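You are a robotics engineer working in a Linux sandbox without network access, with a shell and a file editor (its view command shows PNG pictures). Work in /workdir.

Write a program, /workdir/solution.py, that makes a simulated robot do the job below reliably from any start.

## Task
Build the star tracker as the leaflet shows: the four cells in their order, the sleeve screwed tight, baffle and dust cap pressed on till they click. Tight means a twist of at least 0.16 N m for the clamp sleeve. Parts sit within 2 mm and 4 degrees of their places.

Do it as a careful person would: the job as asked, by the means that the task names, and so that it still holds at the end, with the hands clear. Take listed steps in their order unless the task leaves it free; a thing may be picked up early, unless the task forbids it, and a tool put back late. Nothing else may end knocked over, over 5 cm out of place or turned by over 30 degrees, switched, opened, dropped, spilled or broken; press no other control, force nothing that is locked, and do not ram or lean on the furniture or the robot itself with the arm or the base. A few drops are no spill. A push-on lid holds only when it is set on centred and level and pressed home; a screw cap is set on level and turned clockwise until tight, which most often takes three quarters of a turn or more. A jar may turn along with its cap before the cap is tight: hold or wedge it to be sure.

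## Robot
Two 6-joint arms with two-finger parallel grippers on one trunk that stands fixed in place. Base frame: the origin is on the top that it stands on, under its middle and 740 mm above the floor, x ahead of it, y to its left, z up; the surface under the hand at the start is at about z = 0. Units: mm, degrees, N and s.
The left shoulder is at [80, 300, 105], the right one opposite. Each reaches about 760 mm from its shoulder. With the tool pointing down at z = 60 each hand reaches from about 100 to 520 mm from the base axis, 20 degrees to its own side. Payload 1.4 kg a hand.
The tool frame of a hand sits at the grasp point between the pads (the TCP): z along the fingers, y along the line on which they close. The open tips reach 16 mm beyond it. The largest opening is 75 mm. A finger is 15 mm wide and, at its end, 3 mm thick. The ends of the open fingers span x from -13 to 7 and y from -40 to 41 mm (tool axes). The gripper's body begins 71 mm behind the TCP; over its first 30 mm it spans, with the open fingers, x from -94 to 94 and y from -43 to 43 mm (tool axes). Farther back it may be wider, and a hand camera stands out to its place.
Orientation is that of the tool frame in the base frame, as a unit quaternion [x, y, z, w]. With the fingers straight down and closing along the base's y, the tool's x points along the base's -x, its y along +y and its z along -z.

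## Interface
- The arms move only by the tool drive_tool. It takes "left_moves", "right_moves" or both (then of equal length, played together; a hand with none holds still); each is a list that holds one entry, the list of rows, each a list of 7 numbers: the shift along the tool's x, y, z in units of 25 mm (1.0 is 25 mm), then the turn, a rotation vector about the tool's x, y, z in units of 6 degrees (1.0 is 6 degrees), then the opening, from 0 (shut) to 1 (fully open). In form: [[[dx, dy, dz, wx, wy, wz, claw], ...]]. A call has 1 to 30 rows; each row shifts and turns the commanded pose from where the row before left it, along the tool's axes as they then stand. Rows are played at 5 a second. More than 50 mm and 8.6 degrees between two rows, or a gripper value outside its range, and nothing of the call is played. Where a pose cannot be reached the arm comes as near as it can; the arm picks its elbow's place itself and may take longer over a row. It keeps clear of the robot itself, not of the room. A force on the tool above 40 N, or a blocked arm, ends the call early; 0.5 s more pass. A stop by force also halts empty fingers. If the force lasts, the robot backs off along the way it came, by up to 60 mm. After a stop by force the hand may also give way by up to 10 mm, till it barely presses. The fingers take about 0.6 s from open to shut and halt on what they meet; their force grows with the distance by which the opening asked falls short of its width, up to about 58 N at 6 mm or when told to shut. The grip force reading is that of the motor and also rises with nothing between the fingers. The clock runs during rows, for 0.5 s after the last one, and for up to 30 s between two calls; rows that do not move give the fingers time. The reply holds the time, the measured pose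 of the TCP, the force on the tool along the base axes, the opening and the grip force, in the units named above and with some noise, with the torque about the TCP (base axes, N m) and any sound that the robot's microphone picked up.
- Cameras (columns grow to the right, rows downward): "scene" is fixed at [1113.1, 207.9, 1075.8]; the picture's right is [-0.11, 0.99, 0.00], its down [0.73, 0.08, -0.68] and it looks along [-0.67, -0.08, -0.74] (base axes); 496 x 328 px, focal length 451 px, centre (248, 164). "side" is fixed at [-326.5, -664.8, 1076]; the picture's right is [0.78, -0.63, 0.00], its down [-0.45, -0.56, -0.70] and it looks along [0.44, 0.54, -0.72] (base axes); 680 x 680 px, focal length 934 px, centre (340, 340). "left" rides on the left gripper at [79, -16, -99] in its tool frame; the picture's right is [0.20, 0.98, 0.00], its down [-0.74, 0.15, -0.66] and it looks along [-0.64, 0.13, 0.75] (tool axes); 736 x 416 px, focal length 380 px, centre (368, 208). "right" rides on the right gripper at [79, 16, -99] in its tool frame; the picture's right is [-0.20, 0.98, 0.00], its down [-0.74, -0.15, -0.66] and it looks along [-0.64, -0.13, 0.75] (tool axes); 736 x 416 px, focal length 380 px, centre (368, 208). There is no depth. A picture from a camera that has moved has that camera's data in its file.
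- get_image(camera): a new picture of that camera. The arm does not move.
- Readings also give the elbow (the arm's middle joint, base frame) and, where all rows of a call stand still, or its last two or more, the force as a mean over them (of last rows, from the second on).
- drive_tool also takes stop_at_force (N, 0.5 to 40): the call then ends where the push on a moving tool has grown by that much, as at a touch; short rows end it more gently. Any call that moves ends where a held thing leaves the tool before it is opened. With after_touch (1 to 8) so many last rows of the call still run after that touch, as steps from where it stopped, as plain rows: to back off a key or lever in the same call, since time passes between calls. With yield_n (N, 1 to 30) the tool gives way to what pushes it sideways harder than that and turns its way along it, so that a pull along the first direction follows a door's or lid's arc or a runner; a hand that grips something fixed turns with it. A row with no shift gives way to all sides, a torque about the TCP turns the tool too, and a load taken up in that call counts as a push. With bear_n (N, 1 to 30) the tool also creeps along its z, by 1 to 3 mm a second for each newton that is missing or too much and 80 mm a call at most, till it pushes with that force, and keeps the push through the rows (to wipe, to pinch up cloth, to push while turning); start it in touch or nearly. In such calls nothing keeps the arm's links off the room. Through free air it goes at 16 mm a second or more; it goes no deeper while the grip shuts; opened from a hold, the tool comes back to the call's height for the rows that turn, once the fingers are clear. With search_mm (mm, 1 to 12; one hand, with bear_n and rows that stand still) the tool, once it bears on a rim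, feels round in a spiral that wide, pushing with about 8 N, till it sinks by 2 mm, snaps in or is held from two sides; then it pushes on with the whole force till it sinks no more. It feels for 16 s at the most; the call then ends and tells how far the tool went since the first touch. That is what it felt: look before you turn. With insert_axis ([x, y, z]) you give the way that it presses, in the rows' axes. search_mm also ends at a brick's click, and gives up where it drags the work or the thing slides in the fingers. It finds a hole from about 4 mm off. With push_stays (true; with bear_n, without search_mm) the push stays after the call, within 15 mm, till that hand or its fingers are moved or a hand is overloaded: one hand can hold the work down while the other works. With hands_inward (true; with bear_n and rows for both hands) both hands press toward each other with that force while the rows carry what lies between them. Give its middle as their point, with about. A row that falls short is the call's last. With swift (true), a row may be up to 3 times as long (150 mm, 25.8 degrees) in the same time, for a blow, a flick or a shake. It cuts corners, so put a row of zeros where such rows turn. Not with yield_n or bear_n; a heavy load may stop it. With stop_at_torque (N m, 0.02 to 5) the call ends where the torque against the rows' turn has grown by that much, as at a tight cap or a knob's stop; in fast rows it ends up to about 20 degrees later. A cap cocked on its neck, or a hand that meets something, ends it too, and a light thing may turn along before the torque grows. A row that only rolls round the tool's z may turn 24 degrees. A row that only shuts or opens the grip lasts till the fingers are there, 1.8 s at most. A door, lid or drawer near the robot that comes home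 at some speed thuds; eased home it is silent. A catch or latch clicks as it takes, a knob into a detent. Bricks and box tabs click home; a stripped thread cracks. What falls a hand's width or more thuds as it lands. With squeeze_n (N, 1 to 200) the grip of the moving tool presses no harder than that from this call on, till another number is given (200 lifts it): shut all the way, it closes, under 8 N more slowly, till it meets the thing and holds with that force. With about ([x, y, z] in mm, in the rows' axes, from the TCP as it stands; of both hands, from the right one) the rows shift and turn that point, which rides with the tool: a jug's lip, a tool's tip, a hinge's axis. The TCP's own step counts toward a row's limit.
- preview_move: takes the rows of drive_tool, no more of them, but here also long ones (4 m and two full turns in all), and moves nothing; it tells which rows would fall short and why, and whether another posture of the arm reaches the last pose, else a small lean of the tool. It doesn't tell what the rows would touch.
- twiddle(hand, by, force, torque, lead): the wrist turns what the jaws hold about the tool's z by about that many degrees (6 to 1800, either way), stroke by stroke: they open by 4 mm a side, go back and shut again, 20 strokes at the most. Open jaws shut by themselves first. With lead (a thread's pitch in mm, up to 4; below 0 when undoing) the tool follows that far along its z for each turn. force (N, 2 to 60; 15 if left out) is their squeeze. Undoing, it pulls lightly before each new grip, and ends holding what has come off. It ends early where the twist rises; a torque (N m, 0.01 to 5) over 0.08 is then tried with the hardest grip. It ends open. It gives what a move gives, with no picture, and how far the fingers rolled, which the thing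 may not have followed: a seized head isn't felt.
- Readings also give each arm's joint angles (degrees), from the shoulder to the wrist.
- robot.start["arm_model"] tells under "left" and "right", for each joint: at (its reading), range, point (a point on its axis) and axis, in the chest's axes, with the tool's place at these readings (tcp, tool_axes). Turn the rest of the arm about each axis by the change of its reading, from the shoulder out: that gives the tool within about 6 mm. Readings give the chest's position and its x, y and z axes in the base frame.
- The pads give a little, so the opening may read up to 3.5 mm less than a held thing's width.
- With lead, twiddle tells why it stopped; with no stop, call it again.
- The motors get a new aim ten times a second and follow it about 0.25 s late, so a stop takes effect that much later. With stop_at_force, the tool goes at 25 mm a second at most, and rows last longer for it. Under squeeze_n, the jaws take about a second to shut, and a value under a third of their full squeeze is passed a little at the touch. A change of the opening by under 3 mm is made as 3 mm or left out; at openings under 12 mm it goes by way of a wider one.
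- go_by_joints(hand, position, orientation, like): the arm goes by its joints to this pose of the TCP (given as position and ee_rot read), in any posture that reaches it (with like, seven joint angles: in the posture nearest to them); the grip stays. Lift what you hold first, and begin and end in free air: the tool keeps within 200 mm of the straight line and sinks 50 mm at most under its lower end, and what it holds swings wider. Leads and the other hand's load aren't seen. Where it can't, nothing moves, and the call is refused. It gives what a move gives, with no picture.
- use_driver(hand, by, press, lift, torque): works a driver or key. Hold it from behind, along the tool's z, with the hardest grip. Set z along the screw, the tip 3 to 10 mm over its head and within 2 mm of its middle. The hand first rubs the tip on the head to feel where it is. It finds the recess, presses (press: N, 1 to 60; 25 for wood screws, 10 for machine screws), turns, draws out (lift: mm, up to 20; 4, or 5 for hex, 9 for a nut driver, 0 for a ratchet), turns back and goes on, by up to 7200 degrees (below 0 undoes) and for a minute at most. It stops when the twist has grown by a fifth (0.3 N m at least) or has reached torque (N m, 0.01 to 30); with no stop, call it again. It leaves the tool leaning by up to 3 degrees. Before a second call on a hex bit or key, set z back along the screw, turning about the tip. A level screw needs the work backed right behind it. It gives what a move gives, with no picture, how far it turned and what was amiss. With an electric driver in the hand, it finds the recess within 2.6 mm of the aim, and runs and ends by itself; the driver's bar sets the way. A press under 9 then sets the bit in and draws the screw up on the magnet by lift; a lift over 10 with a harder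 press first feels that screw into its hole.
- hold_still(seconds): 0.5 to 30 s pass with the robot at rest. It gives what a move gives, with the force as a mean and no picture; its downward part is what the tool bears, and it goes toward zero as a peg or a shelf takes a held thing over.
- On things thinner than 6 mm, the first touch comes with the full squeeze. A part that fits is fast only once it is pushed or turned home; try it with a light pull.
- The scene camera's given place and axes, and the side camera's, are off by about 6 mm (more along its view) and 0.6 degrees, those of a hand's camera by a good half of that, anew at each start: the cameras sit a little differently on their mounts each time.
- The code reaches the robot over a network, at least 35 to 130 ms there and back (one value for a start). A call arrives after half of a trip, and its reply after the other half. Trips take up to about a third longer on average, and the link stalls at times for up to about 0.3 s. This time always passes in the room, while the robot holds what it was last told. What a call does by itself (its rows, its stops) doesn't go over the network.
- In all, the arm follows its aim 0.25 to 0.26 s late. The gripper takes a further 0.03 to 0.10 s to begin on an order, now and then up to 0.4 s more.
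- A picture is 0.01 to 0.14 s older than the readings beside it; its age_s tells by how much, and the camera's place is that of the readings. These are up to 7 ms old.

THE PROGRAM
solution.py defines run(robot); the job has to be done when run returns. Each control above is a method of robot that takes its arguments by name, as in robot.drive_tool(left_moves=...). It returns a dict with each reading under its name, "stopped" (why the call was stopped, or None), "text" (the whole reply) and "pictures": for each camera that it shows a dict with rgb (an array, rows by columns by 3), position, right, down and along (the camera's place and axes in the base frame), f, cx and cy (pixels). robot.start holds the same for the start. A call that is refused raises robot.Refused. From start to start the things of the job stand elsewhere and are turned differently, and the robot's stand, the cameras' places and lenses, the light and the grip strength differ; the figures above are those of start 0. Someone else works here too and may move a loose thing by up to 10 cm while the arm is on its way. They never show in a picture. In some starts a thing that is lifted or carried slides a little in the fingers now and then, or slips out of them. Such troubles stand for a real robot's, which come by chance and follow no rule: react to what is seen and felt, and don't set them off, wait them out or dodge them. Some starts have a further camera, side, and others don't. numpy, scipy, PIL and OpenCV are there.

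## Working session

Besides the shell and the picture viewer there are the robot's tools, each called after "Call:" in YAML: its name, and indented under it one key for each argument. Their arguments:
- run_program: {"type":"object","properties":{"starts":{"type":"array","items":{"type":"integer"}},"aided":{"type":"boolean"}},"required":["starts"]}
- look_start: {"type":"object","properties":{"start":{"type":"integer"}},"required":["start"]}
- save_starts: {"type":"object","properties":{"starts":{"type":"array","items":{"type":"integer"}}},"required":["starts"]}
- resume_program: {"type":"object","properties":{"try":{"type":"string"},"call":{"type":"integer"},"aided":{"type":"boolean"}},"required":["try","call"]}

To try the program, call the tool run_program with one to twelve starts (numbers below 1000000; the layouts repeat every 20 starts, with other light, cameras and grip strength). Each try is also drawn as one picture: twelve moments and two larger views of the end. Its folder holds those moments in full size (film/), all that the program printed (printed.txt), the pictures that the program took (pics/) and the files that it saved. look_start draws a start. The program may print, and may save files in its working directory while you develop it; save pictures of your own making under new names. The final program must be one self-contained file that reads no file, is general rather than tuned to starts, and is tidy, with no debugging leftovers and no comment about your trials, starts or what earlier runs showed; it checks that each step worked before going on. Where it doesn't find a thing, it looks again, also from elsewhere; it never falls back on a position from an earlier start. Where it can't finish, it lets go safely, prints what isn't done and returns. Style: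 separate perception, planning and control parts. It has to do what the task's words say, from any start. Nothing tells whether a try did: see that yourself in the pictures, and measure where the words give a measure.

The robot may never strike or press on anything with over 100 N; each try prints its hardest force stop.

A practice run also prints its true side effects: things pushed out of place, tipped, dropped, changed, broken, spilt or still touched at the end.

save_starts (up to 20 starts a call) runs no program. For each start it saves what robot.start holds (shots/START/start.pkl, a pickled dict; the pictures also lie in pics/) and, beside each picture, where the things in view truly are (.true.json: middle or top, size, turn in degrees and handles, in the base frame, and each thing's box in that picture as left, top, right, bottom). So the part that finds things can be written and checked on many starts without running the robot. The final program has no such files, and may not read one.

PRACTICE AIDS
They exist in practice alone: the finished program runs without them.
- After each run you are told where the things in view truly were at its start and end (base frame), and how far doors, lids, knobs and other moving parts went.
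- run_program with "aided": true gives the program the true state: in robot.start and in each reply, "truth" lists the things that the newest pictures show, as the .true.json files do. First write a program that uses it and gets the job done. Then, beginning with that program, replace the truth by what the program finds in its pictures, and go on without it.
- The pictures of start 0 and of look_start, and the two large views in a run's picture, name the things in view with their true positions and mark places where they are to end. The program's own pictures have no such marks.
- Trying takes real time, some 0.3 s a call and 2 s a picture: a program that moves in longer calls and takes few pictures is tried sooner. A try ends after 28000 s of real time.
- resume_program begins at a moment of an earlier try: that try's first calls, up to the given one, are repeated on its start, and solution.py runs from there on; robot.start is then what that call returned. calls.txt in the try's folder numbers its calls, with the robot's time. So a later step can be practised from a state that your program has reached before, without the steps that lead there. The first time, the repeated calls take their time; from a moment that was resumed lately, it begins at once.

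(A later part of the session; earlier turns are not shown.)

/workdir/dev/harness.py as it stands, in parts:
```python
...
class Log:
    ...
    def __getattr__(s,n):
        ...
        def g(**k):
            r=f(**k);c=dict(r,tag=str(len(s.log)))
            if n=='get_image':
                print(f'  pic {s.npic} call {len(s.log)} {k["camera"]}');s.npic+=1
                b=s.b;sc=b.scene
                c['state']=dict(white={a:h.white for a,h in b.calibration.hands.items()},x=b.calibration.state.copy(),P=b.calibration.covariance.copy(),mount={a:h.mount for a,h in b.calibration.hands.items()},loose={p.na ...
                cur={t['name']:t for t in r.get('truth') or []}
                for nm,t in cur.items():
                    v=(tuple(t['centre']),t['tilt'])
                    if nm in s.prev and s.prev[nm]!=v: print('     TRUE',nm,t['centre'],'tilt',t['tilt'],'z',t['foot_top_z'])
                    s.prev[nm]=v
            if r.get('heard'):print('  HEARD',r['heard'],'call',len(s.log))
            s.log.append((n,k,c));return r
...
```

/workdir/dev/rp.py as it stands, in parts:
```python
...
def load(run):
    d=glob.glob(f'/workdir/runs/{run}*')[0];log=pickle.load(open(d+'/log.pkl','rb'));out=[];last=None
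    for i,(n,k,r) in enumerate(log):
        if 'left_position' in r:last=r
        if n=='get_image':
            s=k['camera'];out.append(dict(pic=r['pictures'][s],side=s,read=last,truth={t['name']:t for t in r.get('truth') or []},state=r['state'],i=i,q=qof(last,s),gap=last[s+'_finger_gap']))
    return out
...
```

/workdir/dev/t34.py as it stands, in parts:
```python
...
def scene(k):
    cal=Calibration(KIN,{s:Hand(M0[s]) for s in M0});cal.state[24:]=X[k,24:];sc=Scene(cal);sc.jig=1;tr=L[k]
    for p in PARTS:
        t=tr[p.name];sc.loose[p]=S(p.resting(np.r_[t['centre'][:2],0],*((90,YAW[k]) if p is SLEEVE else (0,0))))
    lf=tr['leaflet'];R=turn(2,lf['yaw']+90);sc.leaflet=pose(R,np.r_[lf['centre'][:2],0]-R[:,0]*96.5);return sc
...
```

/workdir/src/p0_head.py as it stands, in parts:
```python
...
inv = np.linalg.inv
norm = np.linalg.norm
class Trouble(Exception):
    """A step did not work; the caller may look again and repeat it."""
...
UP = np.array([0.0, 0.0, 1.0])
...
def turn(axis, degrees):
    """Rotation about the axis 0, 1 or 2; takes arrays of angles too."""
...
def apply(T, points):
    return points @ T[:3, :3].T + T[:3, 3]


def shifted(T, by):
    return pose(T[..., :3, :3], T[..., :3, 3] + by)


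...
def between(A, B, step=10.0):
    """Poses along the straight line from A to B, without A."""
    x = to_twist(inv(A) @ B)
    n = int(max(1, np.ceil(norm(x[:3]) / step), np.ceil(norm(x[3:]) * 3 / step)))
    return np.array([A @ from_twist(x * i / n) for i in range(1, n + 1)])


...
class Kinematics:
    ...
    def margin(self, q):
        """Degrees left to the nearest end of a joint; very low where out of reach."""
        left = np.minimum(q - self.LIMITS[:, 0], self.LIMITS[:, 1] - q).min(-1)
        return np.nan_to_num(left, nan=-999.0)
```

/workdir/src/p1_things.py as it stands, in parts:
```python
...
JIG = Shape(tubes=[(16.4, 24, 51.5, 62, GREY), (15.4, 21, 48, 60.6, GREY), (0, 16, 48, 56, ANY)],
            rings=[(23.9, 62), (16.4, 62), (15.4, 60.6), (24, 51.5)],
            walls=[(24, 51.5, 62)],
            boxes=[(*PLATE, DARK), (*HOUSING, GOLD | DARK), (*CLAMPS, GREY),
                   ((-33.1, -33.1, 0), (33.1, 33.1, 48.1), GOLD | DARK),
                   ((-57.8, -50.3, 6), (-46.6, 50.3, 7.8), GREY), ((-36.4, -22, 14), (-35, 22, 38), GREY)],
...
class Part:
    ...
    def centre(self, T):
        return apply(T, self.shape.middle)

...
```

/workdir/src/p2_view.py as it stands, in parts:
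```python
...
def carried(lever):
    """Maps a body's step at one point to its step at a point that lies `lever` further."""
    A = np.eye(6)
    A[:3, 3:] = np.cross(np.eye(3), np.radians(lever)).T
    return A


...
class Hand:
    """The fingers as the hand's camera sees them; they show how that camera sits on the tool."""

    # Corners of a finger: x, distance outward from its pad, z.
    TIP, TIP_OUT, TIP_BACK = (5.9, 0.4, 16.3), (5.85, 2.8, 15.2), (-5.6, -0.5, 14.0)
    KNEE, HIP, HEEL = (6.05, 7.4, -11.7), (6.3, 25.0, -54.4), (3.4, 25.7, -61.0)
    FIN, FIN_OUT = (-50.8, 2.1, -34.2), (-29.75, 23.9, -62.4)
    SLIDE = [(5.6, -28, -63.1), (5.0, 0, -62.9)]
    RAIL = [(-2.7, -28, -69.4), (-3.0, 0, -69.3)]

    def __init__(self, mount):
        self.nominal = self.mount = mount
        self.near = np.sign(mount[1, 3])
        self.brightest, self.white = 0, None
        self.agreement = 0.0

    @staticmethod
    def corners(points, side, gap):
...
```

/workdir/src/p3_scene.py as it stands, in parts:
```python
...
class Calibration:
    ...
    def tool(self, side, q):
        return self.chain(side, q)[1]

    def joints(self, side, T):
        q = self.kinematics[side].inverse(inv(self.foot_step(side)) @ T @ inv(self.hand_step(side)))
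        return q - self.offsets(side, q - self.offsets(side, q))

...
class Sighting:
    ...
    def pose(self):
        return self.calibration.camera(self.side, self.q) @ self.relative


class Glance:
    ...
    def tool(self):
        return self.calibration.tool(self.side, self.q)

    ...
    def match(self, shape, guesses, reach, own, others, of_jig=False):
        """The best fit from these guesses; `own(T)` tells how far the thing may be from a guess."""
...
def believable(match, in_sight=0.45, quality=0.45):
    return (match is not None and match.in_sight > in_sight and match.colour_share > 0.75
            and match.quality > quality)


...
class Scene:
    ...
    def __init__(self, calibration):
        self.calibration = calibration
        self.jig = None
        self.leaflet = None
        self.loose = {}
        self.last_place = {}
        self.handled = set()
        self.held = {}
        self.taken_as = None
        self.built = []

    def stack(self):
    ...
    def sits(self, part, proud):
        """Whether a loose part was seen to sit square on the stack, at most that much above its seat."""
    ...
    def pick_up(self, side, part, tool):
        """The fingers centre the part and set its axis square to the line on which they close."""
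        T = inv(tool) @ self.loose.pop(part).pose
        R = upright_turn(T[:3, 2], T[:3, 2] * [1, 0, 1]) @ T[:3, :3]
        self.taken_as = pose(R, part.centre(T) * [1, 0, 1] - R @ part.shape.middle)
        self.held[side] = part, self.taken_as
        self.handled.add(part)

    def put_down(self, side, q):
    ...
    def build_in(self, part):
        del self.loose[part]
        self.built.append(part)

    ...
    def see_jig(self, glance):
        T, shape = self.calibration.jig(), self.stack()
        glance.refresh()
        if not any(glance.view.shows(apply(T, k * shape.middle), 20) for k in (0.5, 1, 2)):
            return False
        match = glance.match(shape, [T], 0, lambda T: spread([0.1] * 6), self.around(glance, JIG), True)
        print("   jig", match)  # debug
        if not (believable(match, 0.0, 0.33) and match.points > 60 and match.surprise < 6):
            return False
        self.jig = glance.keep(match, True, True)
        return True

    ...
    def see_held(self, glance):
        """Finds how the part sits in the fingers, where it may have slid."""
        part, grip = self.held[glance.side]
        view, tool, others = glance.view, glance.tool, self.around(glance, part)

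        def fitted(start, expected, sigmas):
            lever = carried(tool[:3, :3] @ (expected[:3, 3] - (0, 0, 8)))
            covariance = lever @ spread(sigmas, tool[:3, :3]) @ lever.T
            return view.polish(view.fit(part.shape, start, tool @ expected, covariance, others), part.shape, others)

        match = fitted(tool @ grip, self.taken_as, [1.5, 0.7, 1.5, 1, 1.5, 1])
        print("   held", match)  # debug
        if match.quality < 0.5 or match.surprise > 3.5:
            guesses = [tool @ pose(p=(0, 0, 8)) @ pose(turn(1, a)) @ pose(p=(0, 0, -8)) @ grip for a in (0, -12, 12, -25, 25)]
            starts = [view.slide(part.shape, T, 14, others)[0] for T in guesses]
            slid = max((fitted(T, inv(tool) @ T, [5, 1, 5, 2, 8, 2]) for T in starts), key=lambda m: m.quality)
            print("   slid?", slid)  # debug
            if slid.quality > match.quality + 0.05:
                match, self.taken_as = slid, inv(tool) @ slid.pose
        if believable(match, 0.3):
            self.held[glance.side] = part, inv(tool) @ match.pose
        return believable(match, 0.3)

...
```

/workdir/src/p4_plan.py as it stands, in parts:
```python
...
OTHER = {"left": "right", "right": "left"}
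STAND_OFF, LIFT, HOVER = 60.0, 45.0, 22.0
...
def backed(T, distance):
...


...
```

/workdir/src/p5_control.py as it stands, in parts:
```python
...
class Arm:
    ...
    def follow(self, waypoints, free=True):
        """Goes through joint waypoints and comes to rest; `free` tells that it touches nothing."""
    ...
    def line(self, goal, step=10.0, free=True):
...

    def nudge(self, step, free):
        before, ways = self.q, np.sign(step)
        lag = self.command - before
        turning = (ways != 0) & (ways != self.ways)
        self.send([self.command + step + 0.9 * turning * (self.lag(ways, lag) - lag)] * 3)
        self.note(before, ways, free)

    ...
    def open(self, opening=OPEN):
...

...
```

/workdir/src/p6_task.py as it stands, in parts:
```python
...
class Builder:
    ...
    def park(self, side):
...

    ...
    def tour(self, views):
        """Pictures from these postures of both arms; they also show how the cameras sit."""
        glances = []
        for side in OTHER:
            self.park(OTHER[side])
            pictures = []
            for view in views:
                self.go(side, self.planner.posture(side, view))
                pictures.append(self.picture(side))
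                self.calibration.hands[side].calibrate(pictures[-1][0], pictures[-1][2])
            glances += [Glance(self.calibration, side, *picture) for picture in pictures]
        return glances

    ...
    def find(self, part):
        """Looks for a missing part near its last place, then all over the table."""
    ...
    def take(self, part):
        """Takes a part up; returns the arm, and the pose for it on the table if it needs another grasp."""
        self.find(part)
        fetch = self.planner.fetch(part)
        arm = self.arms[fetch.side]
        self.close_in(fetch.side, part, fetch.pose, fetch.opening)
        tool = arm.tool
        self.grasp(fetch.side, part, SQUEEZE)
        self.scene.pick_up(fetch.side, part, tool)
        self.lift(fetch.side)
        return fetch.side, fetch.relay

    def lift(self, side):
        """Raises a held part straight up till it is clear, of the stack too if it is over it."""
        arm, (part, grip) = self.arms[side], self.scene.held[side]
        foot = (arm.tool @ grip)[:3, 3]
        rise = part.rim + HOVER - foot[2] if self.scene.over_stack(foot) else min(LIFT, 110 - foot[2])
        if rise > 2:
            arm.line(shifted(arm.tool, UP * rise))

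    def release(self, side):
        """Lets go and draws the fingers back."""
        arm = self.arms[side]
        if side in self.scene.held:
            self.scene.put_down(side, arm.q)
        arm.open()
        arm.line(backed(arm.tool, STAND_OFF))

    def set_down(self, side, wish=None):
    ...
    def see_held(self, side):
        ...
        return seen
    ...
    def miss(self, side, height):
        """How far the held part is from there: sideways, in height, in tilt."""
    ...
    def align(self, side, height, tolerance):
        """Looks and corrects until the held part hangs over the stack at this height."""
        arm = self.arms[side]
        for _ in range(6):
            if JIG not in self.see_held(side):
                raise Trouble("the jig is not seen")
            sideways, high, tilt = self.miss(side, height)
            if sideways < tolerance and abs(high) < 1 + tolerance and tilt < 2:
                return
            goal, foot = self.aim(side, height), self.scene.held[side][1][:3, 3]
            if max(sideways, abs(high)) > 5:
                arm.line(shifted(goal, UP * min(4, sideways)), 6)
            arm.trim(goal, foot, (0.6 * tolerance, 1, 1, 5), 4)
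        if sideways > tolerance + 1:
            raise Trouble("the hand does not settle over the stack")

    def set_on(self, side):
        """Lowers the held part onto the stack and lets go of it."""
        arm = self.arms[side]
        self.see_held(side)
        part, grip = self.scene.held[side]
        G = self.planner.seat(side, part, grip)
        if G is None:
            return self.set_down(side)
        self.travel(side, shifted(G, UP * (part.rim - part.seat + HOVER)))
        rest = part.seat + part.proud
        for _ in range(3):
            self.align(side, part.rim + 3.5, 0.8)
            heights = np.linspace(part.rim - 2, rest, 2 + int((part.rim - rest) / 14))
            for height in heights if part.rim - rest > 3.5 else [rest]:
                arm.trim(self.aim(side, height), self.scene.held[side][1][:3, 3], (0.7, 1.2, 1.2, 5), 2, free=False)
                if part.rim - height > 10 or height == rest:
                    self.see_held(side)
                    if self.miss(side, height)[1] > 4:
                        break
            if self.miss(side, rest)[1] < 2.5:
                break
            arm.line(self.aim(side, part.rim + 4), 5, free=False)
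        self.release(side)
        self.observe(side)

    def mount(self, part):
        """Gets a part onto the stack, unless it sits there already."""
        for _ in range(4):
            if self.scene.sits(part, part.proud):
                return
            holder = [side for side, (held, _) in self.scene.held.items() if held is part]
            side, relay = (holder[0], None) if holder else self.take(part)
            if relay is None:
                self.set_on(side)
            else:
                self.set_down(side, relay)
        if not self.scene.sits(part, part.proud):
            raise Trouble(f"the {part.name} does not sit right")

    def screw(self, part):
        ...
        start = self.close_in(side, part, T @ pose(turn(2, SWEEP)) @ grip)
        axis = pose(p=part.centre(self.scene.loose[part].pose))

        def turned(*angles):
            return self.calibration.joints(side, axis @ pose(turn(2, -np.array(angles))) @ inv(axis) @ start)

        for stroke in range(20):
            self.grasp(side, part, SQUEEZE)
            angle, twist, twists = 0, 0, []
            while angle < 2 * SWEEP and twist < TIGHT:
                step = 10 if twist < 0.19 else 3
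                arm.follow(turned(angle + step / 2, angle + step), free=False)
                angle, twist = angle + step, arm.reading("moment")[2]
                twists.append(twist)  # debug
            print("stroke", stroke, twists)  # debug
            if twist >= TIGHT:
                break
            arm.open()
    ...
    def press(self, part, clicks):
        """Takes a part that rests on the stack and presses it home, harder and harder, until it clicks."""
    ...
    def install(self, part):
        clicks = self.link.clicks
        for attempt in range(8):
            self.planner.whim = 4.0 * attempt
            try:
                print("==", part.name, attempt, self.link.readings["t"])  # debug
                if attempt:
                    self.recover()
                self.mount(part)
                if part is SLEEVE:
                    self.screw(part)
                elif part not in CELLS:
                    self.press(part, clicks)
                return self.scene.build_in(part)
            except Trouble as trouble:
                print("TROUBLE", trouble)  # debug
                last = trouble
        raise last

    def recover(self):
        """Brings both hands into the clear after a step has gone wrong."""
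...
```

```bash
cd /workdir/dev; export OMP_NUM_THREADS=1 OPENBLAS_NUM_THREADS=1; cat rp.py; python3 rp.py 025_start60 "[61,62,68,73]" 1 None 2; awk '/== clamp sleeve 0/,/stroke 0/' ../runs/025_start63/out.txt | head -100
```

```text
import sys,glob,pickle,time;sys.path[:0]=['/workdir/dev','/workdir/src']
from common import qof,gam,draw,PAL,KIN,M0,mont
from p6_task import *
np.set_printoptions(suppress=True,linewidth=200,precision=1)
BY={p.name:p for p in PARTS}
def load(run):
    d=glob.glob(f'/workdir/runs/{run}*')[0];log=pickle.load(open(d+'/log.pkl','rb'));out=[];last=None
    for i,(n,k,r) in enumerate(log):
        if 'left_position' in r:last=r
        if n=='get_image':
            s=k['camera'];out.append(dict(pic=r['pictures'][s],side=s,read=last,truth={t['name']:t for t in r.get('truth') or []},state=r['state'],i=i,q=qof(last,s),gap=last[s+'_finger_gap']))
    return out
def restore(p):
    st=p['state'];H={s:Hand(M0[s]) for s in M0}
    for s in H:H[s].mount=st['mount'][s];H[s].white=st.get('white',{}).get(s,np.array([180.,172,166]))
    cal=Calibration(KIN,H);cal.state=st['x'].copy();cal.covariance=st['P'].copy();sc=Scene(cal);S=lambda T:Sighting(cal,p['side'],p['q'],T)
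    sc.loose={BY[n]:S(T) for n,T in st['loose'].items()};sc.held={a:(BY[n],g) for a,(n,g) in st['held'].items()};sc.built=[BY[n] for n in st['built']];sc.handled={BY[n] for n in st['fallen']};[setattr(v,'on_table',p.name in st['rests'] if 'rests' in st else p not in sc.handled) for p,v in sc.loose.items()];sc.taken_as=st['taken'];sc.leaflet=st['leaflet']
    sc.jig=None if st['jig'] is None else S(st['jig']);return sc,Glance(cal,p['side'],p['pic'],p['q'],p['gap'])
def things(sc,g):
    th=[(p.shape,s.pose) for p,s in sc.loose.items()]+([(sc.stack(),sc.jig.pose)] if sc.jig else [])+[(p.shape,g.tool@G) for a,(p,G) in sc.held.items() if a==g.side]
    return [t for t in th if g.view.shows(apply(t[1],t[0].middle),t[0].span)]
def show(run,idx,z=1,crop=None,cols=2,redo=True):
    P=load(run);ims=[]
    for i in idx:
        sc,g=restore(P[i]);print('pic',i)
        if redo:sc.take_in(g)
        im=draw(g.view,things(sc,g),z)
        ims.append(im if crop is None else im[crop[2]*z:crop[3]*z,crop[0]*z:crop[1]*z])
    mont(ims,cols,labels=list(idx))
if __name__=='__main__':
    a=sys.argv;show(a[1],eval(a[2]),int(a[3]) if len(a)>3 else 1,eval(a[4]) if len(a)>4 else None,int(a[5]) if len(a)>5 else 2)
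pic 61
   held [n158 sight0.69 e0.29 c0.55 s1.6]
   slid? [n197 sight0.88 e0.83 c0.97 s5.7]
pic 62
   held [n198 sight0.89 e0.88 c0.96 s0.1]
   jig [n43 sight0.07 e0.84 c0.98 s1.0]
pic 68
   held [n197 sight0.88 e0.87 c0.97 s0.1]
   jig [n70 sight0.14 e0.77 c0.97 s2.1]
pic 73
   held [n197 sight0.88 e0.88 c0.97 s0.2]
   jig [n79 sight0.17 e0.48 c0.97 s2.3]
== clamp sleeve 0 213.3
fetch clamp sleeve (np.float64(39.06570279382275), 'right', np.int64(45))
   relay (np.float64(39.06570279382275), 'right', np.int64(45)) False
   angle 77 75.0 [ 67.3  24.4 101.8  68.1 -10.5  10. ]
route right 1.5 1 263 255
  pic 40 call 128 right
   jig [n499 sight0.74 e0.84 c0.97 s2.6]
  pic 41 call 130 right
   jig [n394 sight0.60 e0.77 c0.95 s1.6]
  pic 42 call 135 right
     TRUE clamp sleeve [191.0, -63.0, 68.0] tilt 90 z [40.0, 96.0]
   held [n234 sight0.85 e0.91 c1.00 s0.5]
   jig [n488 sight0.75 e0.84 c0.95 s1.8]
route right 3.0 1 475 439
  pic 43 call 137 right
     TRUE clamp sleeve [278.0, -132.0, 180.0] tilt 0 z [140.0, 219.0]
   held [n234 sight0.85 e0.90 c1.00 s0.6]
   jig [n52 sight0.09 e0.87 c0.98 s1.2]
TROUBLE the jig is not seen
== clamp sleeve 1 236.8
  pic 44 call 138 right
   held [n234 sight0.85 e0.91 c1.00 s0.6]
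   jig [n52 sight0.09 e0.85 c0.97 s1.9]
  pic 45 call 140 right
     TRUE clamp sleeve [280.0, -130.0, 177.0] tilt 0 z [138.0, 217.0]
   held [n234 sight0.85 e0.91 c1.00 s0.6]
   jig [n33 sight0.06 e0.94 c1.00 s1.3]
TROUBLE the jig is not seen
== clamp sleeve 2 239.0
  pic 46 call 142 right
     TRUE clamp sleeve [278.0, -135.0, 172.0] tilt 3 z [131.0, 214.0]
   held [n234 sight0.85 e0.90 c1.00 s0.6]
   jig [n34 sight0.06 e1.00 c0.99 s0.9]
  pic 47 call 144 right
     TRUE clamp sleeve [279.0, -133.0, 178.0] tilt 1 z [139.0, 218.0]
   held [n234 sight0.85 e0.91 c1.00 s0.6]
   jig [n43 sight0.08 e0.95 c0.98 s1.0]
TROUBLE the jig is not seen
== clamp sleeve 3 241.9
  pic 48 call 146 right
     TRUE clamp sleeve [279.0, -136.0, 177.0] tilt 2 z [137.0, 218.0]
   held [n234 sight0.85 e0.89 c1.00 s0.6]
   jig [n35 sight0.06 e1.00 c0.99 s0.8]
  pic 49 call 148 right
     TRUE clamp sleeve [280.0, -131.0, 178.0] tilt 1 z [138.0, 218.0]
   held [n234 sight0.85 e0.92 c1.00 s0.6]
   jig [n35 sight0.06 e0.94 c0.99 s1.2]
TROUBLE the jig is not seen
== clamp sleeve 4 244.9
  pic 50 call 150 right
     TRUE clamp sleeve [279.0, -133.0, 176.0] tilt 3 z [135.0, 217.0]
   held [n234 sight0.85 e0.90 c1.00 s0.6]
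   jig [n32 sight0.06 e0.94 c0.98 s0.7]
route right 2.8 2 532 501
  pic 51 call 152 right
     TRUE clamp sleeve [282.0, -130.0, 177.0] tilt 1 z [137.0, 217.0]
   held [n233 sight0.85 e0.94 c1.00 s0.6]
   jig [n43 sight0.08 e0.98 c1.00 s1.8]
TROUBLE the jig is not seen
== clamp sleeve 5 250.8
  pic 52 call 154 right
     TRUE clamp sleeve [280.0, -130.0, 175.0] tilt 2 z [135.0, 216.0]
   held [n234 sight0.85 e0.94 c1.00 s0.5]
   jig [n34 sight0.06 e0.88 c1.00 s1.6]
  pic 53 call 156 right
     TRUE clamp sleeve [281.0, -130.0, 178.0] tilt 1 z [139.0, 218.0]
   held [n233 sight0.85 e0.94 c1.00 s0.5]
   jig [n46 sight0.08 e0.98 c0.99 s1.8]
TROUBLE the jig is not seen
== clamp sleeve 6 253.8
  pic 54 call 157 right
   held [n233 sight0.85 e0.93 c1.00 s0.5]
   jig [n46 sight0.08 e0.98 c0.98 s1.8]
route right 0.9 1 444 430
  pic 55 call 159 right
     TRUE clamp sleeve [281.0, -131.0, 182.0] tilt 0 z [142.0, 221.0]
   held [n234 sight0.85 e0.86 c1.00 s0.7]
   jig [n71 sight0.11 e0.93 c0.96 s0.5]
   miss 123.5 [-0.1 -0.8 19. ] 0.2 grip [  33.9   -0.2    7.9  -13.4 -101.8   10.8]
  pic 56 call 162 right
     TRUE clamp sleeve [281.0, -130.0, 163.0] tilt 0 z [123.0, 202.0]
   held [n167 sight0.80 e0.81 c0.96 s0.8]
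   jig [n110 sight0.19 e0.79 c0.99 s1.3]
   miss 123.5 [ 0.8 -0.4 -0.3] 0.6 grip [  34.    -0.1    7.6  -13.3 -101.6   10.8]
  pic 57 call 167 right
     TRUE clamp sleeve [280.0, -130.0, 162.0] tilt 1 z [123.0, 202.0]
   held [n165 sight0.80 e0.84 c0.96 s0.8]
   jig [n108 sight0.19 e0.70 c1.00 s1.1]
   miss 123.5 [ 0.2  0.3 -0.5] 0.3 grip [  34.    -0.1    7.6  -13.3 -101.6   10.9]
  pic 58 call 171 right
     TRUE thick lens cell [279.0, -130.0, 82.0] tilt 0 z [69.0, 94.0]
     TRUE aperture cell [279.0, -131.0, 97.0] tilt 0 z [89.0, 105.0]
     TRUE thin lens cell [279.0, -131.0, 110.0] tilt 0 z [100.0, 120.0]
     TRUE clamp sleeve [279.0, -130.0, 145.0] tilt 1 z [105.0, 184.0]
   held [n159 sight0.80 e0.72 c1.00 s0.9]
   jig [n132 sight0.26 e0.79 c0.97 s1.3]
   miss 105.6 [-0.1  0.4 -0.4] 0.4 grip [  34.1   -0.2    7.6  -13.3 -101.5   10.8]
  pic 59 call 174 right
     TRUE clamp sleeve [279.0, -131.0, 131.0] tilt 0 z [91.0, 171.0]
   held [n159 sight0.80 e0.71 c0.99 s0.8]
```

View /workdir/dev/v/a.png

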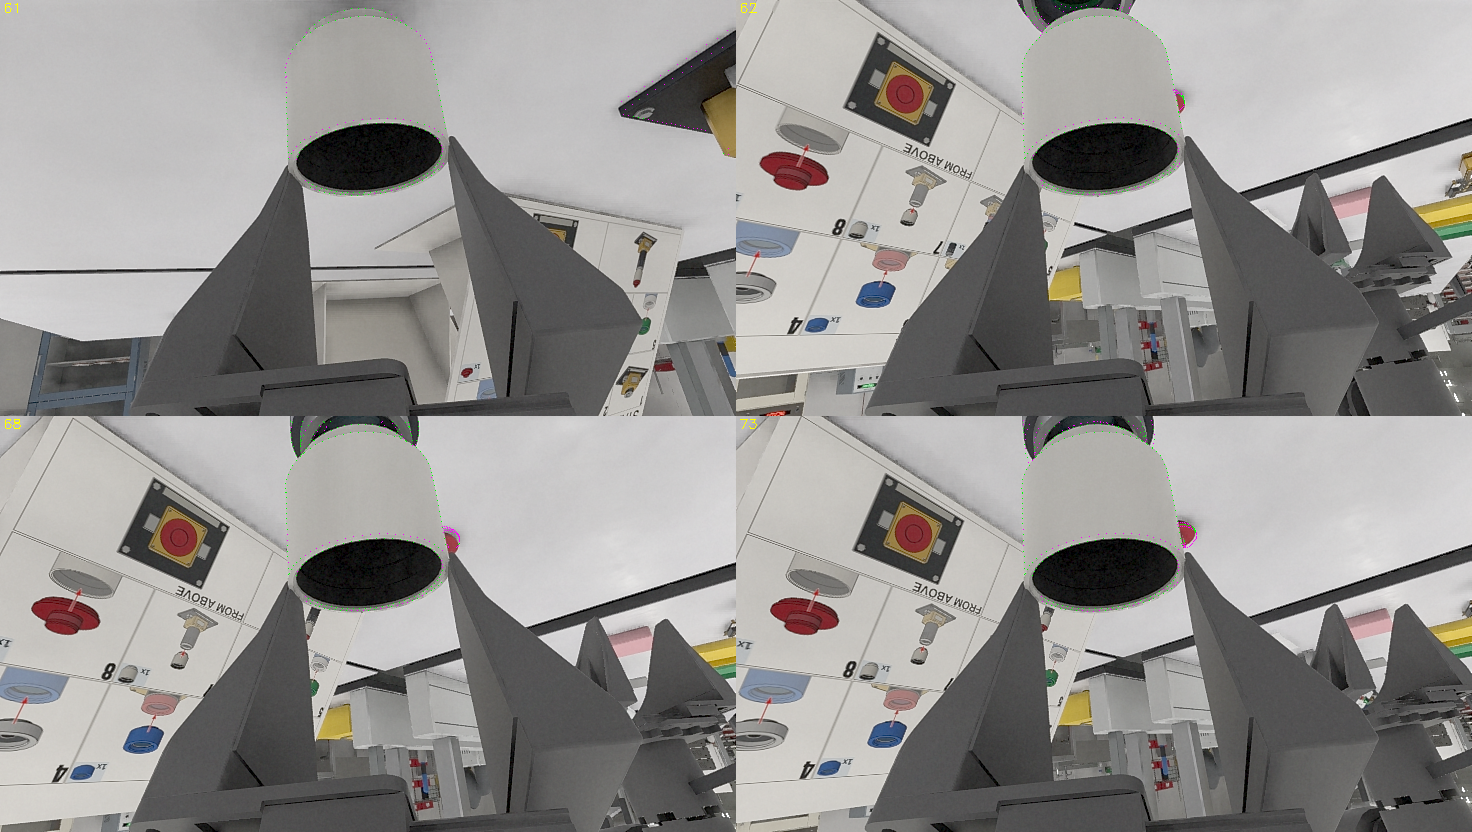

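```bash
cd /workdir/dev; export OMP_NUM_THREADS=1 OPENBLAS_NUM_THREADS=1; cat > t50.py <<'E'
import sys,pickle,numpy as np
np.set_printoptions(suppress=True,linewidth=200,precision=1)
log=pickle.load(open(f'/workdir/runs/{sys.argv[1]}/log.pkl','rb'));s=sys.argv[2]
for i in range(int(sys.argv[3]),min(len(log),int(sys.argv[4]))):
    n,k,r=log[i]
    if n=='get_image': print(i,'pic');continue
    print(i,n,{a:(len(v[0]) if 'moves' in a else v) for a,v in k.items()},r['t'],r[s+'_position'],np.delete(r[s+'_joint angles'],2),r[s+'_finger_gap'],r[s+'_ft_force'],r['stopped'],r.get('heard'))
E
python3 t50.py 025_start60 right 366 432
```

```text
366 pic
367 drive_tool {'right_moves': 3} 586.3 [304.7, -140.5, 57.9] [ 33.   -9.1 130.1  31.3  90.6   3. ] 75.0 [1.0, -0.1, 2.2] None None
368 drive_tool {'right_moves': 6} 588.1 [319.5, -136.5, 36.0] [ 32.1  -4.5 131.7  24.3  90.5   3. ] 75.0 [-0.6, 0.9, 2.8] None None
369 drive_tool {'right_moves': 3} 589.2 [318.8, -135.9, 35.0] [ 32.   -4.4 131.7  24.3  89.8   1.8] 75.0 [-1.4, 1.3, 2.5] None None
370 drive_tool {'right_moves': 1, 'squeeze_n': 40} 591.1 [318.9, -136.1, 34.7] [ 32.   -4.3 131.7  24.3  89.8   1.5] 56.4 [-2.4, -0.5, 4.6] None None
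371 drive_tool {'right_moves': 2} 592.1 [318.9, -136.1, 34.7] [ 32.   -4.3 131.7  24.3  89.7   1.5] 56.4 [-2.5, -1.2, 4.4] None None
372 drive_tool {'right_moves': 7} 594.1 [320.5, -134.6, 82.5] [ 32.   -7.4 123.1  35.9  89.7   1.4] 56.1 [0.4, 1.6, -3.7] None None
373 pic
374 drive_tool {'right_moves': 13} 599.0 [274.9, 117.2, 230.1] [62.5 36.6 32.7 80.3 89.9  1.8] 56.1 [-3.7, -7.4, -5.2] None None
375 pic
376 pic
377 drive_tool {'right_moves': 3} 601.7 [279.3, 115.4, 228.6] [61.9 37.7 30.9 81.4 89.8  1.6] 56.1 [-2.3, -4.4, -4.3] None None
378 pic
379 pic
380 drive_tool {'right_moves': 3} 604.2 [279.7, 116.4, 223.9] [62.  38.2 31.2 81.3 89.8  1.6] 56.1 [-1.2, 1.2, 1.7] None None
381 pic
382 drive_tool {'right_moves': 3} 606.0 [280.1, 116.5, 226.2] [61.9 39.  29.1 82.4 89.7  1.6] 56.1 [-3.6, -4.7, -4.1] None None
383 pic
384 drive_tool {'right_moves': 3} 607.8 [279.5, 114.8, 214.8] [61.9 38.2 33.1 80.9 89.8  1.9] 56.1 [2.7, 8.1, 3.6] None None
385 pic
386 drive_tool {'right_moves': 3} 609.6 [277.9, 112.9, 211.1] [61.9 30.7 47.6 71.1 89.8  2. ] 56.1 [3.3, 7.0, 3.7] None None
387 drive_tool {'right_moves': 3} 610.8 [279.1, 114.7, 209.2] [61.9 30.6 48.4 70.1 89.7  2. ] 56.1 [2.2, 5.0, 2.4] None None
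388 drive_tool {'right_moves': 3} 612.0 [278.9, 114.9, 209.3] [61.8 30.6 48.4 70.1 89.7  2.6] 56.1 [1.3, 3.9, 1.5] None None
389 drive_tool {'right_moves': 3} 613.2 [279.1, 114.7, 209.5] [61.8 30.6 48.3 70.1 89.7  2.3] 56.1 [-0.2, 1.4, -0.5] None None
390 pic
391 drive_tool {'right_moves': 3} 615.0 [279.5, 115.0, 211.0] [61.8 30.6 48.1 70.1 89.7  1.8] 56.1 [0.6, 2.1, -0.6] None None
392 drive_tool {'right_moves': 3} 616.2 [280.5, 115.2, 219.2] [61.8 29.6 48.1 69.5 89.7  1.4] 56.1 [2.8, 7.0, 3.8] None None
393 drive_tool {'right_moves': 3} 617.4 [280.0, 114.6, 216.4] [61.8 29.6 48.7 69.4 89.7  1.5] 56.1 [1.4, 3.2, 2.0] None None
394 drive_tool {'right_moves': 3} 618.6 [279.9, 115.7, 214.2] [61.8 29.6 49.2 68.9 89.7  2.1] 56.1 [1.9, 4.7, 3.1] None None
395 pic
396 drive_tool {'right_moves': 3} 620.5 [279.1, 114.3, 210.4] [61.9 29.6 49.9 68.9 89.7  2.2] 56.1 [1.7, 4.2, 3.3] None None
397 drive_tool {'right_moves': 3} 621.7 [278.2, 113.9, 207.7] [61.8 29.6 50.5 68.8 89.7  2.8] 56.1 [2.7, 6.0, 3.4] None None
398 drive_tool {'right_moves': 3} 622.9 [278.4, 113.7, 207.8] [61.8 29.6 50.5 68.8 89.7  2.7] 56.1 [1.2, 4.5, 2.4] None None
399 drive_tool {'right_moves': 3} 624.1 [278.9, 113.5, 210.7] [61.8 28.7 51.4 67.9 89.7  2.4] 56.1 [4.0, 7.0, 4.4] None None
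400 pic
401 drive_tool {'right_moves': 3} 625.9 [279.1, 113.3, 210.8] [61.8 28.7 51.3 67.9 89.7  2.2] 56.1 [-0.1, 1.6, -1.1] None None
402 drive_tool {'right_moves': 3} 627.0 [279.3, 113.5, 211.2] [61.7 28.7 51.3 67.9 89.6  2. ] 56.1 [1.6, 1.7, -1.3] None None
403 drive_tool {'right_moves': 3} 628.2 [279.6, 114.4, 211.9] [61.8 28.7 51.3 67.6 89.7  2. ] 56.1 [0.5, 1.8, -0.5] None None
404 drive_tool {'right_moves': 3} 629.4 [279.6, 114.8, 212.3] [61.8 28.7 51.3 67.5 89.7  2. ] 56.1 [0.1, 1.0, -2.0] None None
405 pic
406 drive_tool {'right_moves': 3} 631.2 [279.4, 115.4, 216.3] [61.8 28.2 51.3 67.2 89.7  2.7] 56.1 [3.7, 7.0, 3.5] None None
407 drive_tool {'right_moves': 3} 632.4 [277.9, 112.4, 213.0] [61.8 27.3 53.3 66.5 89.6  2.7] 56.1 [2.5, 5.4, 2.5] None None
408 drive_tool {'right_moves': 3} 633.6 [278.6, 114.3, 211.5] [61.8 32.2 44.8 72.9 89.7  2.8] 56.1 [-3.3, -5.5, -5.8] None None
409 drive_tool {'right_moves': 3} 634.8 [278.8, 114.2, 211.4] [61.8 32.3 44.8 72.9 89.7  2.8] 56.1 [-2.7, -6.2, -5.3] None None
410 pic
411 drive_tool {'right_moves': 3} 636.8 [279.0, 114.3, 211.7] [61.8 32.3 44.8 72.9 89.7  2.5] 56.1 [-2.6, -3.7, -3.4] None None
412 drive_tool {'right_moves': 3} 638.0 [282.5, 120.5, 215.7] [61.8 33.4 42.3 72.9 89.7  2. ] 56.1 [-1.8, -2.7, -1.9] None None
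413 drive_tool {'right_moves': 3} 639.1 [281.8, 118.0, 214.9] [61.8 33.5 42.3 73.5 89.7  1.7] 56.1 [-2.0, -2.1, -1.6] None None
414 drive_tool {'right_moves': 3} 640.4 [281.0, 116.3, 213.8] [61.8 33.5 42.3 74.  89.7  1.8] 56.1 [-2.7, -3.6, -2.2] None None
415 drive_tool {'right_moves': 4} 641.8 [281.2, 117.8, 232.2] [61.8 39.3 27.3 82.8 89.6  1.9] 56.1 [0.4, 0.5, 0.4] None None
416 pic
417 drive_tool {'right_moves': 3} 643.3 [281.3, 116.9, 227.8] [61.7 38.8 29.2 82.1 89.6  2.1] 56.1 [2.7, 3.9, 1.8] None None
418 pic
419 pic
420 drive_tool {'right_moves': 3} 645.8 [281.5, 116.8, 227.6] [61.7 38.3 30.2 81.5 89.6  1.9] 56.1 [2.3, 6.2, 3.7] None None
421 pic
422 drive_tool {'right_moves': 3} 647.5 [281.4, 117.4, 233.6] [61.8 38.6 28.4 82.1 89.7  1.7] 56.1 [-1.5, -2.0, -1.4] None None
423 pic
424 drive_tool {'right_moves': 3} 649.2 [280.9, 115.2, 225.5] [61.7 39.3 28.7 82.9 89.6  1.3] 56.1 [-2.0, -0.4, -0.9] None None
425 pic
426 drive_tool {'right_moves': 3} 651.0 [281.4, 115.3, 232.3] [61.7 41.5 22.8 86.  89.6  1.3] 56.1 [-1.7, -4.2, -3.2] None None
427 pic
428 drive_tool {'right_moves': 3} 652.7 [282.2, 116.1, 221.6] [61.6 39.6 29.1 82.6 89.6  1.5] 56.1 [1.2, 3.0, 1.0] None None
429 pic
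```

```bash
cd /workdir; cp -r src src_bak_025; python3 - <<'E'
import re
def sub(f,a,b):
    s=open(f).read();assert s.count(a)==1,(f,a,s.count(a));open(f,'w').write(s.replace(a,b))
f='src/p3_scene.py'
sub(f,"""        if not (believable(match, 0.0, 0.33) and match.points > 60 and match.surprise < 6):
""","""        if not (believable(match, 0.0, 0.3) and match.edge_share > 0.33 + 10 / match.points and match.surprise < 6):
""")
sub(f,"""        self.taken_as = None
        self.built = []
""","""        self.taken_as = self.slid_to = None
        self.built = []
""")
sub(f,"""        self.taken_as = pose(R, part.centre(T) * [1, 0, 1] - R @ part.shape.middle)
        self.held[side] = part, self.taken_as
        self.handled.add(part)
""","""        self.taken_as = self.slid_to = pose(R, part.centre(T) * [1, 0, 1] - R @ part.shape.middle)
        self.held[side] = part, self.taken_as
        self.handled.add(part)

    def holder(self, part):
        return next((side for side, (held, _) in self.held.items() if held is part), None)

    def slide(self, side):
        \"\"\"How far the pads have slid over the held part since it was taken.\"\"\"
        return norm(apply(inv(self.held[side][1]), Hand.PAD) - apply(inv(self.taken_as), Hand.PAD))
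""")
sub(f,"lever = carried(tool[:3, :3] @ (expected[:3, 3] - (0, 0, 8)))","lever = carried(tool[:3, :3] @ (expected[:3, 3] - Hand.PAD))")
sub(f,"match = fitted(tool @ grip, self.taken_as,","match = fitted(tool @ grip, self.slid_to,")
sub(f,"""            guesses = [tool @ pose(p=(0, 0, 8)) @ pose(turn(1, a)) @ pose(p=(0, 0, -8)) @ grip for a in (0, -12, 12, -25, 25)]
""","""            guesses = tool @ pose(turn(1, [0, -12, 12, -25, 25]), Hand.PAD) @ shifted(grip, -Hand.PAD)
""")
sub(f,"match, self.taken_as = slid, inv(tool) @ slid.pose","match, self.slid_to = slid, inv(tool) @ slid.pose")
f='src/p2_view.py'
sub(f,"""    RAIL = [(-2.7, -28, -69.4), (-3.0, 0, -69.3)]
""","""    PAD = np.array([0.0, 0.0, 8.0])
""")
f='src/p6_task.py'
sub(f,"""        self.find(part)
        fetch = self.planner.fetch(part)""","""        fetch = self.planner.fetch(part)""")
sub(f,"""        if rise > 2:
            arm.line(shifted(arm.tool, UP * rise))
""","""        if rise > 2:
            arm.line_within_reach(shifted(arm.tool, UP * rise))
""")
sub(f,"""        arm.open()
        arm.line(backed(arm.tool, STAND_OFF))
""","""        arm.open()
        arm.line_within_reach(backed(arm.tool, STAND_OFF))
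""")
sub(f,"""            if JIG not in self.see_held(side):
                raise Trouble("the jig is not seen")
            sideways, high, tilt = self.miss(side, height)
            if sideways < tolerance and abs(high) < 1 + tolerance and tilt < 2:
                return
""","""            in_sight = JIG in self.see_held(side)
            sideways, high, tilt = self.miss(side, height)
            if in_sight and sideways < tolerance and abs(high) < 1 + tolerance and tilt < 2:
                return
""")
sub(f,"""        if sideways > tolerance + 1:
""","""        if not in_sight:
            raise Trouble("the stack is not seen")
        if sideways > tolerance + 1:
""")
sub(f,"""        if G is None:
            return self.set_down(side)
""","""        print("   slide", round(self.scene.slide(side), 1))  # debug
        if G is None or self.scene.slide(side) > 8:
            return self.set_down(side)
""")
sub(f,"""        for _ in range(4):
            if self.scene.sits(part, part.proud):
                return
            holder = [side for side, (held, _) in self.scene.held.items() if held is part]
            side, relay = (holder[0], None) if holder else self.take(part)
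            if relay is None:
""","""        for _ in range(4):
            side, relay = self.scene.holder(part), None
            if not side:
                self.find(part)
                if self.scene.sits(part, part.proud):
                    return
                side, relay = self.take(part)
            if relay is None:
""")
sub(f,"""                if attempt:
                    self.recover()
                self.mount(part)
""","""                if attempt:
                    self.recover()
                if attempt % 2 == 0 and self.scene.holder(part):
                    self.set_down(self.scene.holder(part))
                self.mount(part)
""")
sub(f,"""                    self.press(part, clicks)
                return self.scene.build_in(part)
""","""                    self.press(part, clicks)
                if not self.scene.sits(part, 0):
                    raise Trouble(f"the {part.name} is not home")
                return self.scene.build_in(part)
""")
sub(f,"for attempt in range(8):","for attempt in range(10):")
sub(f,"""        for side in OTHER:
            try:
                self.recover()
                if side in self.scene.held:
                    self.set_down(side)
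                self.park(side)
            except Trouble as trouble:
                print(f"The {side} hand is not parked: {trouble}.")
""","""        for _ in range(4):
            try:
                self.recover()
                for side in list(self.scene.held):
                    self.set_down(side)
                for side in OTHER:
                    self.park(side)
                return
            except Trouble as trouble:
                print(f"While clearing the hands: {trouble}.")
""")
sub(f,"""            angle, twist, twists = 0, 0, []
""","""            angle = twist = 0
            twists = []  # debug
""")
f='src/p5_control.py'
sub(f,"""    def nudge(self""","""    def line_within_reach(self, goal):
        \"\"\"Goes along the line toward the goal as far as the joints allow.\"\"\"
        waypoints = self.calibration.joints(self.side, between(self.tool, goal))
        reachable = np.cumprod(self.kinematics.margin(waypoints) > 0).sum()
        if reachable:
            self.follow(waypoints[:reachable])

    def nudge(self""")
E
grep -n "RAIL" -r src dev/*.py | head; sed -i 's/taken=sc.taken_as/taken=sc.slid_to/' dev/harness.py; sed -i "s/sc.taken_as=st\['taken'\]/sc.taken_as=sc.slid_to=st['taken']/" dev/rp.py; python3 dev/build.py; grep -h "sits" runs/025_start6[1-5]/out.txt | sort | awk '{k=$2$3; if(k!=p)print; p=k}' | head -20
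```

```text
1902 lines
   sits aperture cell [ 0.1  0.1 -0.3] 0.2
   sits clamp sleeve [ 0.1 -0.1  2.1] 1.1
   sits dust cap [-0.3 -0.1  1.7] 0.0
   sits filter cell [ 0.2  0.2 -0.1] 0.2
   sits light baffle [ 0.6  0.3 -0.6] 0.6
   sits thick lens cell [ 0.  -0.2  0.2] 0.1
   sits thin lens cell [-0.1  0.4  0.2] 0.2
```

```bash
cd /workdir; grep -h "sits \(clamp\|light\|dust\)" runs/025_start6[0-5]/out.txt | sort; grep -h "loose \(clamp\|light\|dust\)" runs/025_start6[1-2]/out.txt | head -40
```

```text
   sits clamp sleeve [ 0.1 -0.1  2.1] 1.1
   sits clamp sleeve [ 0.8 -0.5  3.2] 0.4
   sits clamp sleeve [-0.1  0.1  3.1] 0.4
   sits clamp sleeve [-0.6 -0.2  2.7] 0.1
   sits clamp sleeve [0.3 0.7 3.4] 0.6
   sits clamp sleeve [0.8 0.5 3. ] 0.4
   sits dust cap [-0.3 -0.1  1.7] 0.0
   sits dust cap [-0.4  0.1  1.7] 0.2
   sits dust cap [-0.4  0.7  2. ] 0.1
   sits dust cap [-0.4 -0.2  2. ] 0.2
   sits dust cap [-1.  -0.7  2. ] 0.2
   sits light baffle [ 0.6  0.3 -0.6] 0.6
   sits light baffle [ 0.7  0.5 -0.5] 0.5
   sits light baffle [ 0.8  0.2 -0.3] 0.4
   sits light baffle [ 0.8  0.9 -0.3] 0.6
   sits light baffle [ 0.9  0.5 -0.5] 0.5
   loose clamp sleeve [n355 sight1.00 e0.96 c1.00 s0.4] False
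   loose clamp sleeve [n336 sight0.95 e0.85 c1.00 s0.3] False
   loose clamp sleeve [n344 sight1.00 e0.88 c1.00 s0.2] False
   loose clamp sleeve [n340 sight0.96 e0.87 c0.99 s1.2] False
   loose light baffle [n223 sight1.00 e0.88 c0.98 s2.1] False
   loose light baffle [n216 sight1.00 e0.85 c0.97 s2.2] False
   loose light baffle [n223 sight1.00 e0.86 c0.97 s1.9] False
   loose light baffle [n204 sight1.00 e0.87 c0.96 s2.7] False
   loose dust cap [n170 sight1.00 e0.81 c1.00 s1.0] False
   loose dust cap [n169 sight1.00 e0.79 c0.99 s1.1] False
   loose dust cap [n163 sight1.00 e0.80 c1.00 s1.3] False
   loose dust cap [n169 sight1.00 e0.82 c0.97 s1.6] False
   loose clamp sleeve [n354 sight1.00 e0.88 c0.99 s0.4] False
   loose clamp sleeve [n349 sight1.00 e0.92 c1.00 s0.3] False
   loose clamp sleeve [n344 sight1.00 e0.91 c0.99 s0.3] False
   loose clamp sleeve [n349 sight1.00 e0.91 c1.00 s1.4] False
   loose light baffle [n222 sight1.00 e0.90 c0.97 s2.2] False
   loose light baffle [n222 sight1.00 e0.88 c0.97 s2.2] False
   loose light baffle [n213 sight1.00 e0.88 c0.98 s2.2] False
   loose light baffle [n206 sight1.00 e0.90 c0.97 s2.8] False
   loose dust cap [n167 sight1.00 e0.85 c0.99 s1.1] False
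   loose dust cap [n170 sight1.00 e0.75 c0.99 s1.0] False
   loose dust cap [n168 sight1.00 e0.79 c1.00 s1.1] False
   loose dust cap [n171 sight1.00 e0.86 c0.98 s1.7] False
```

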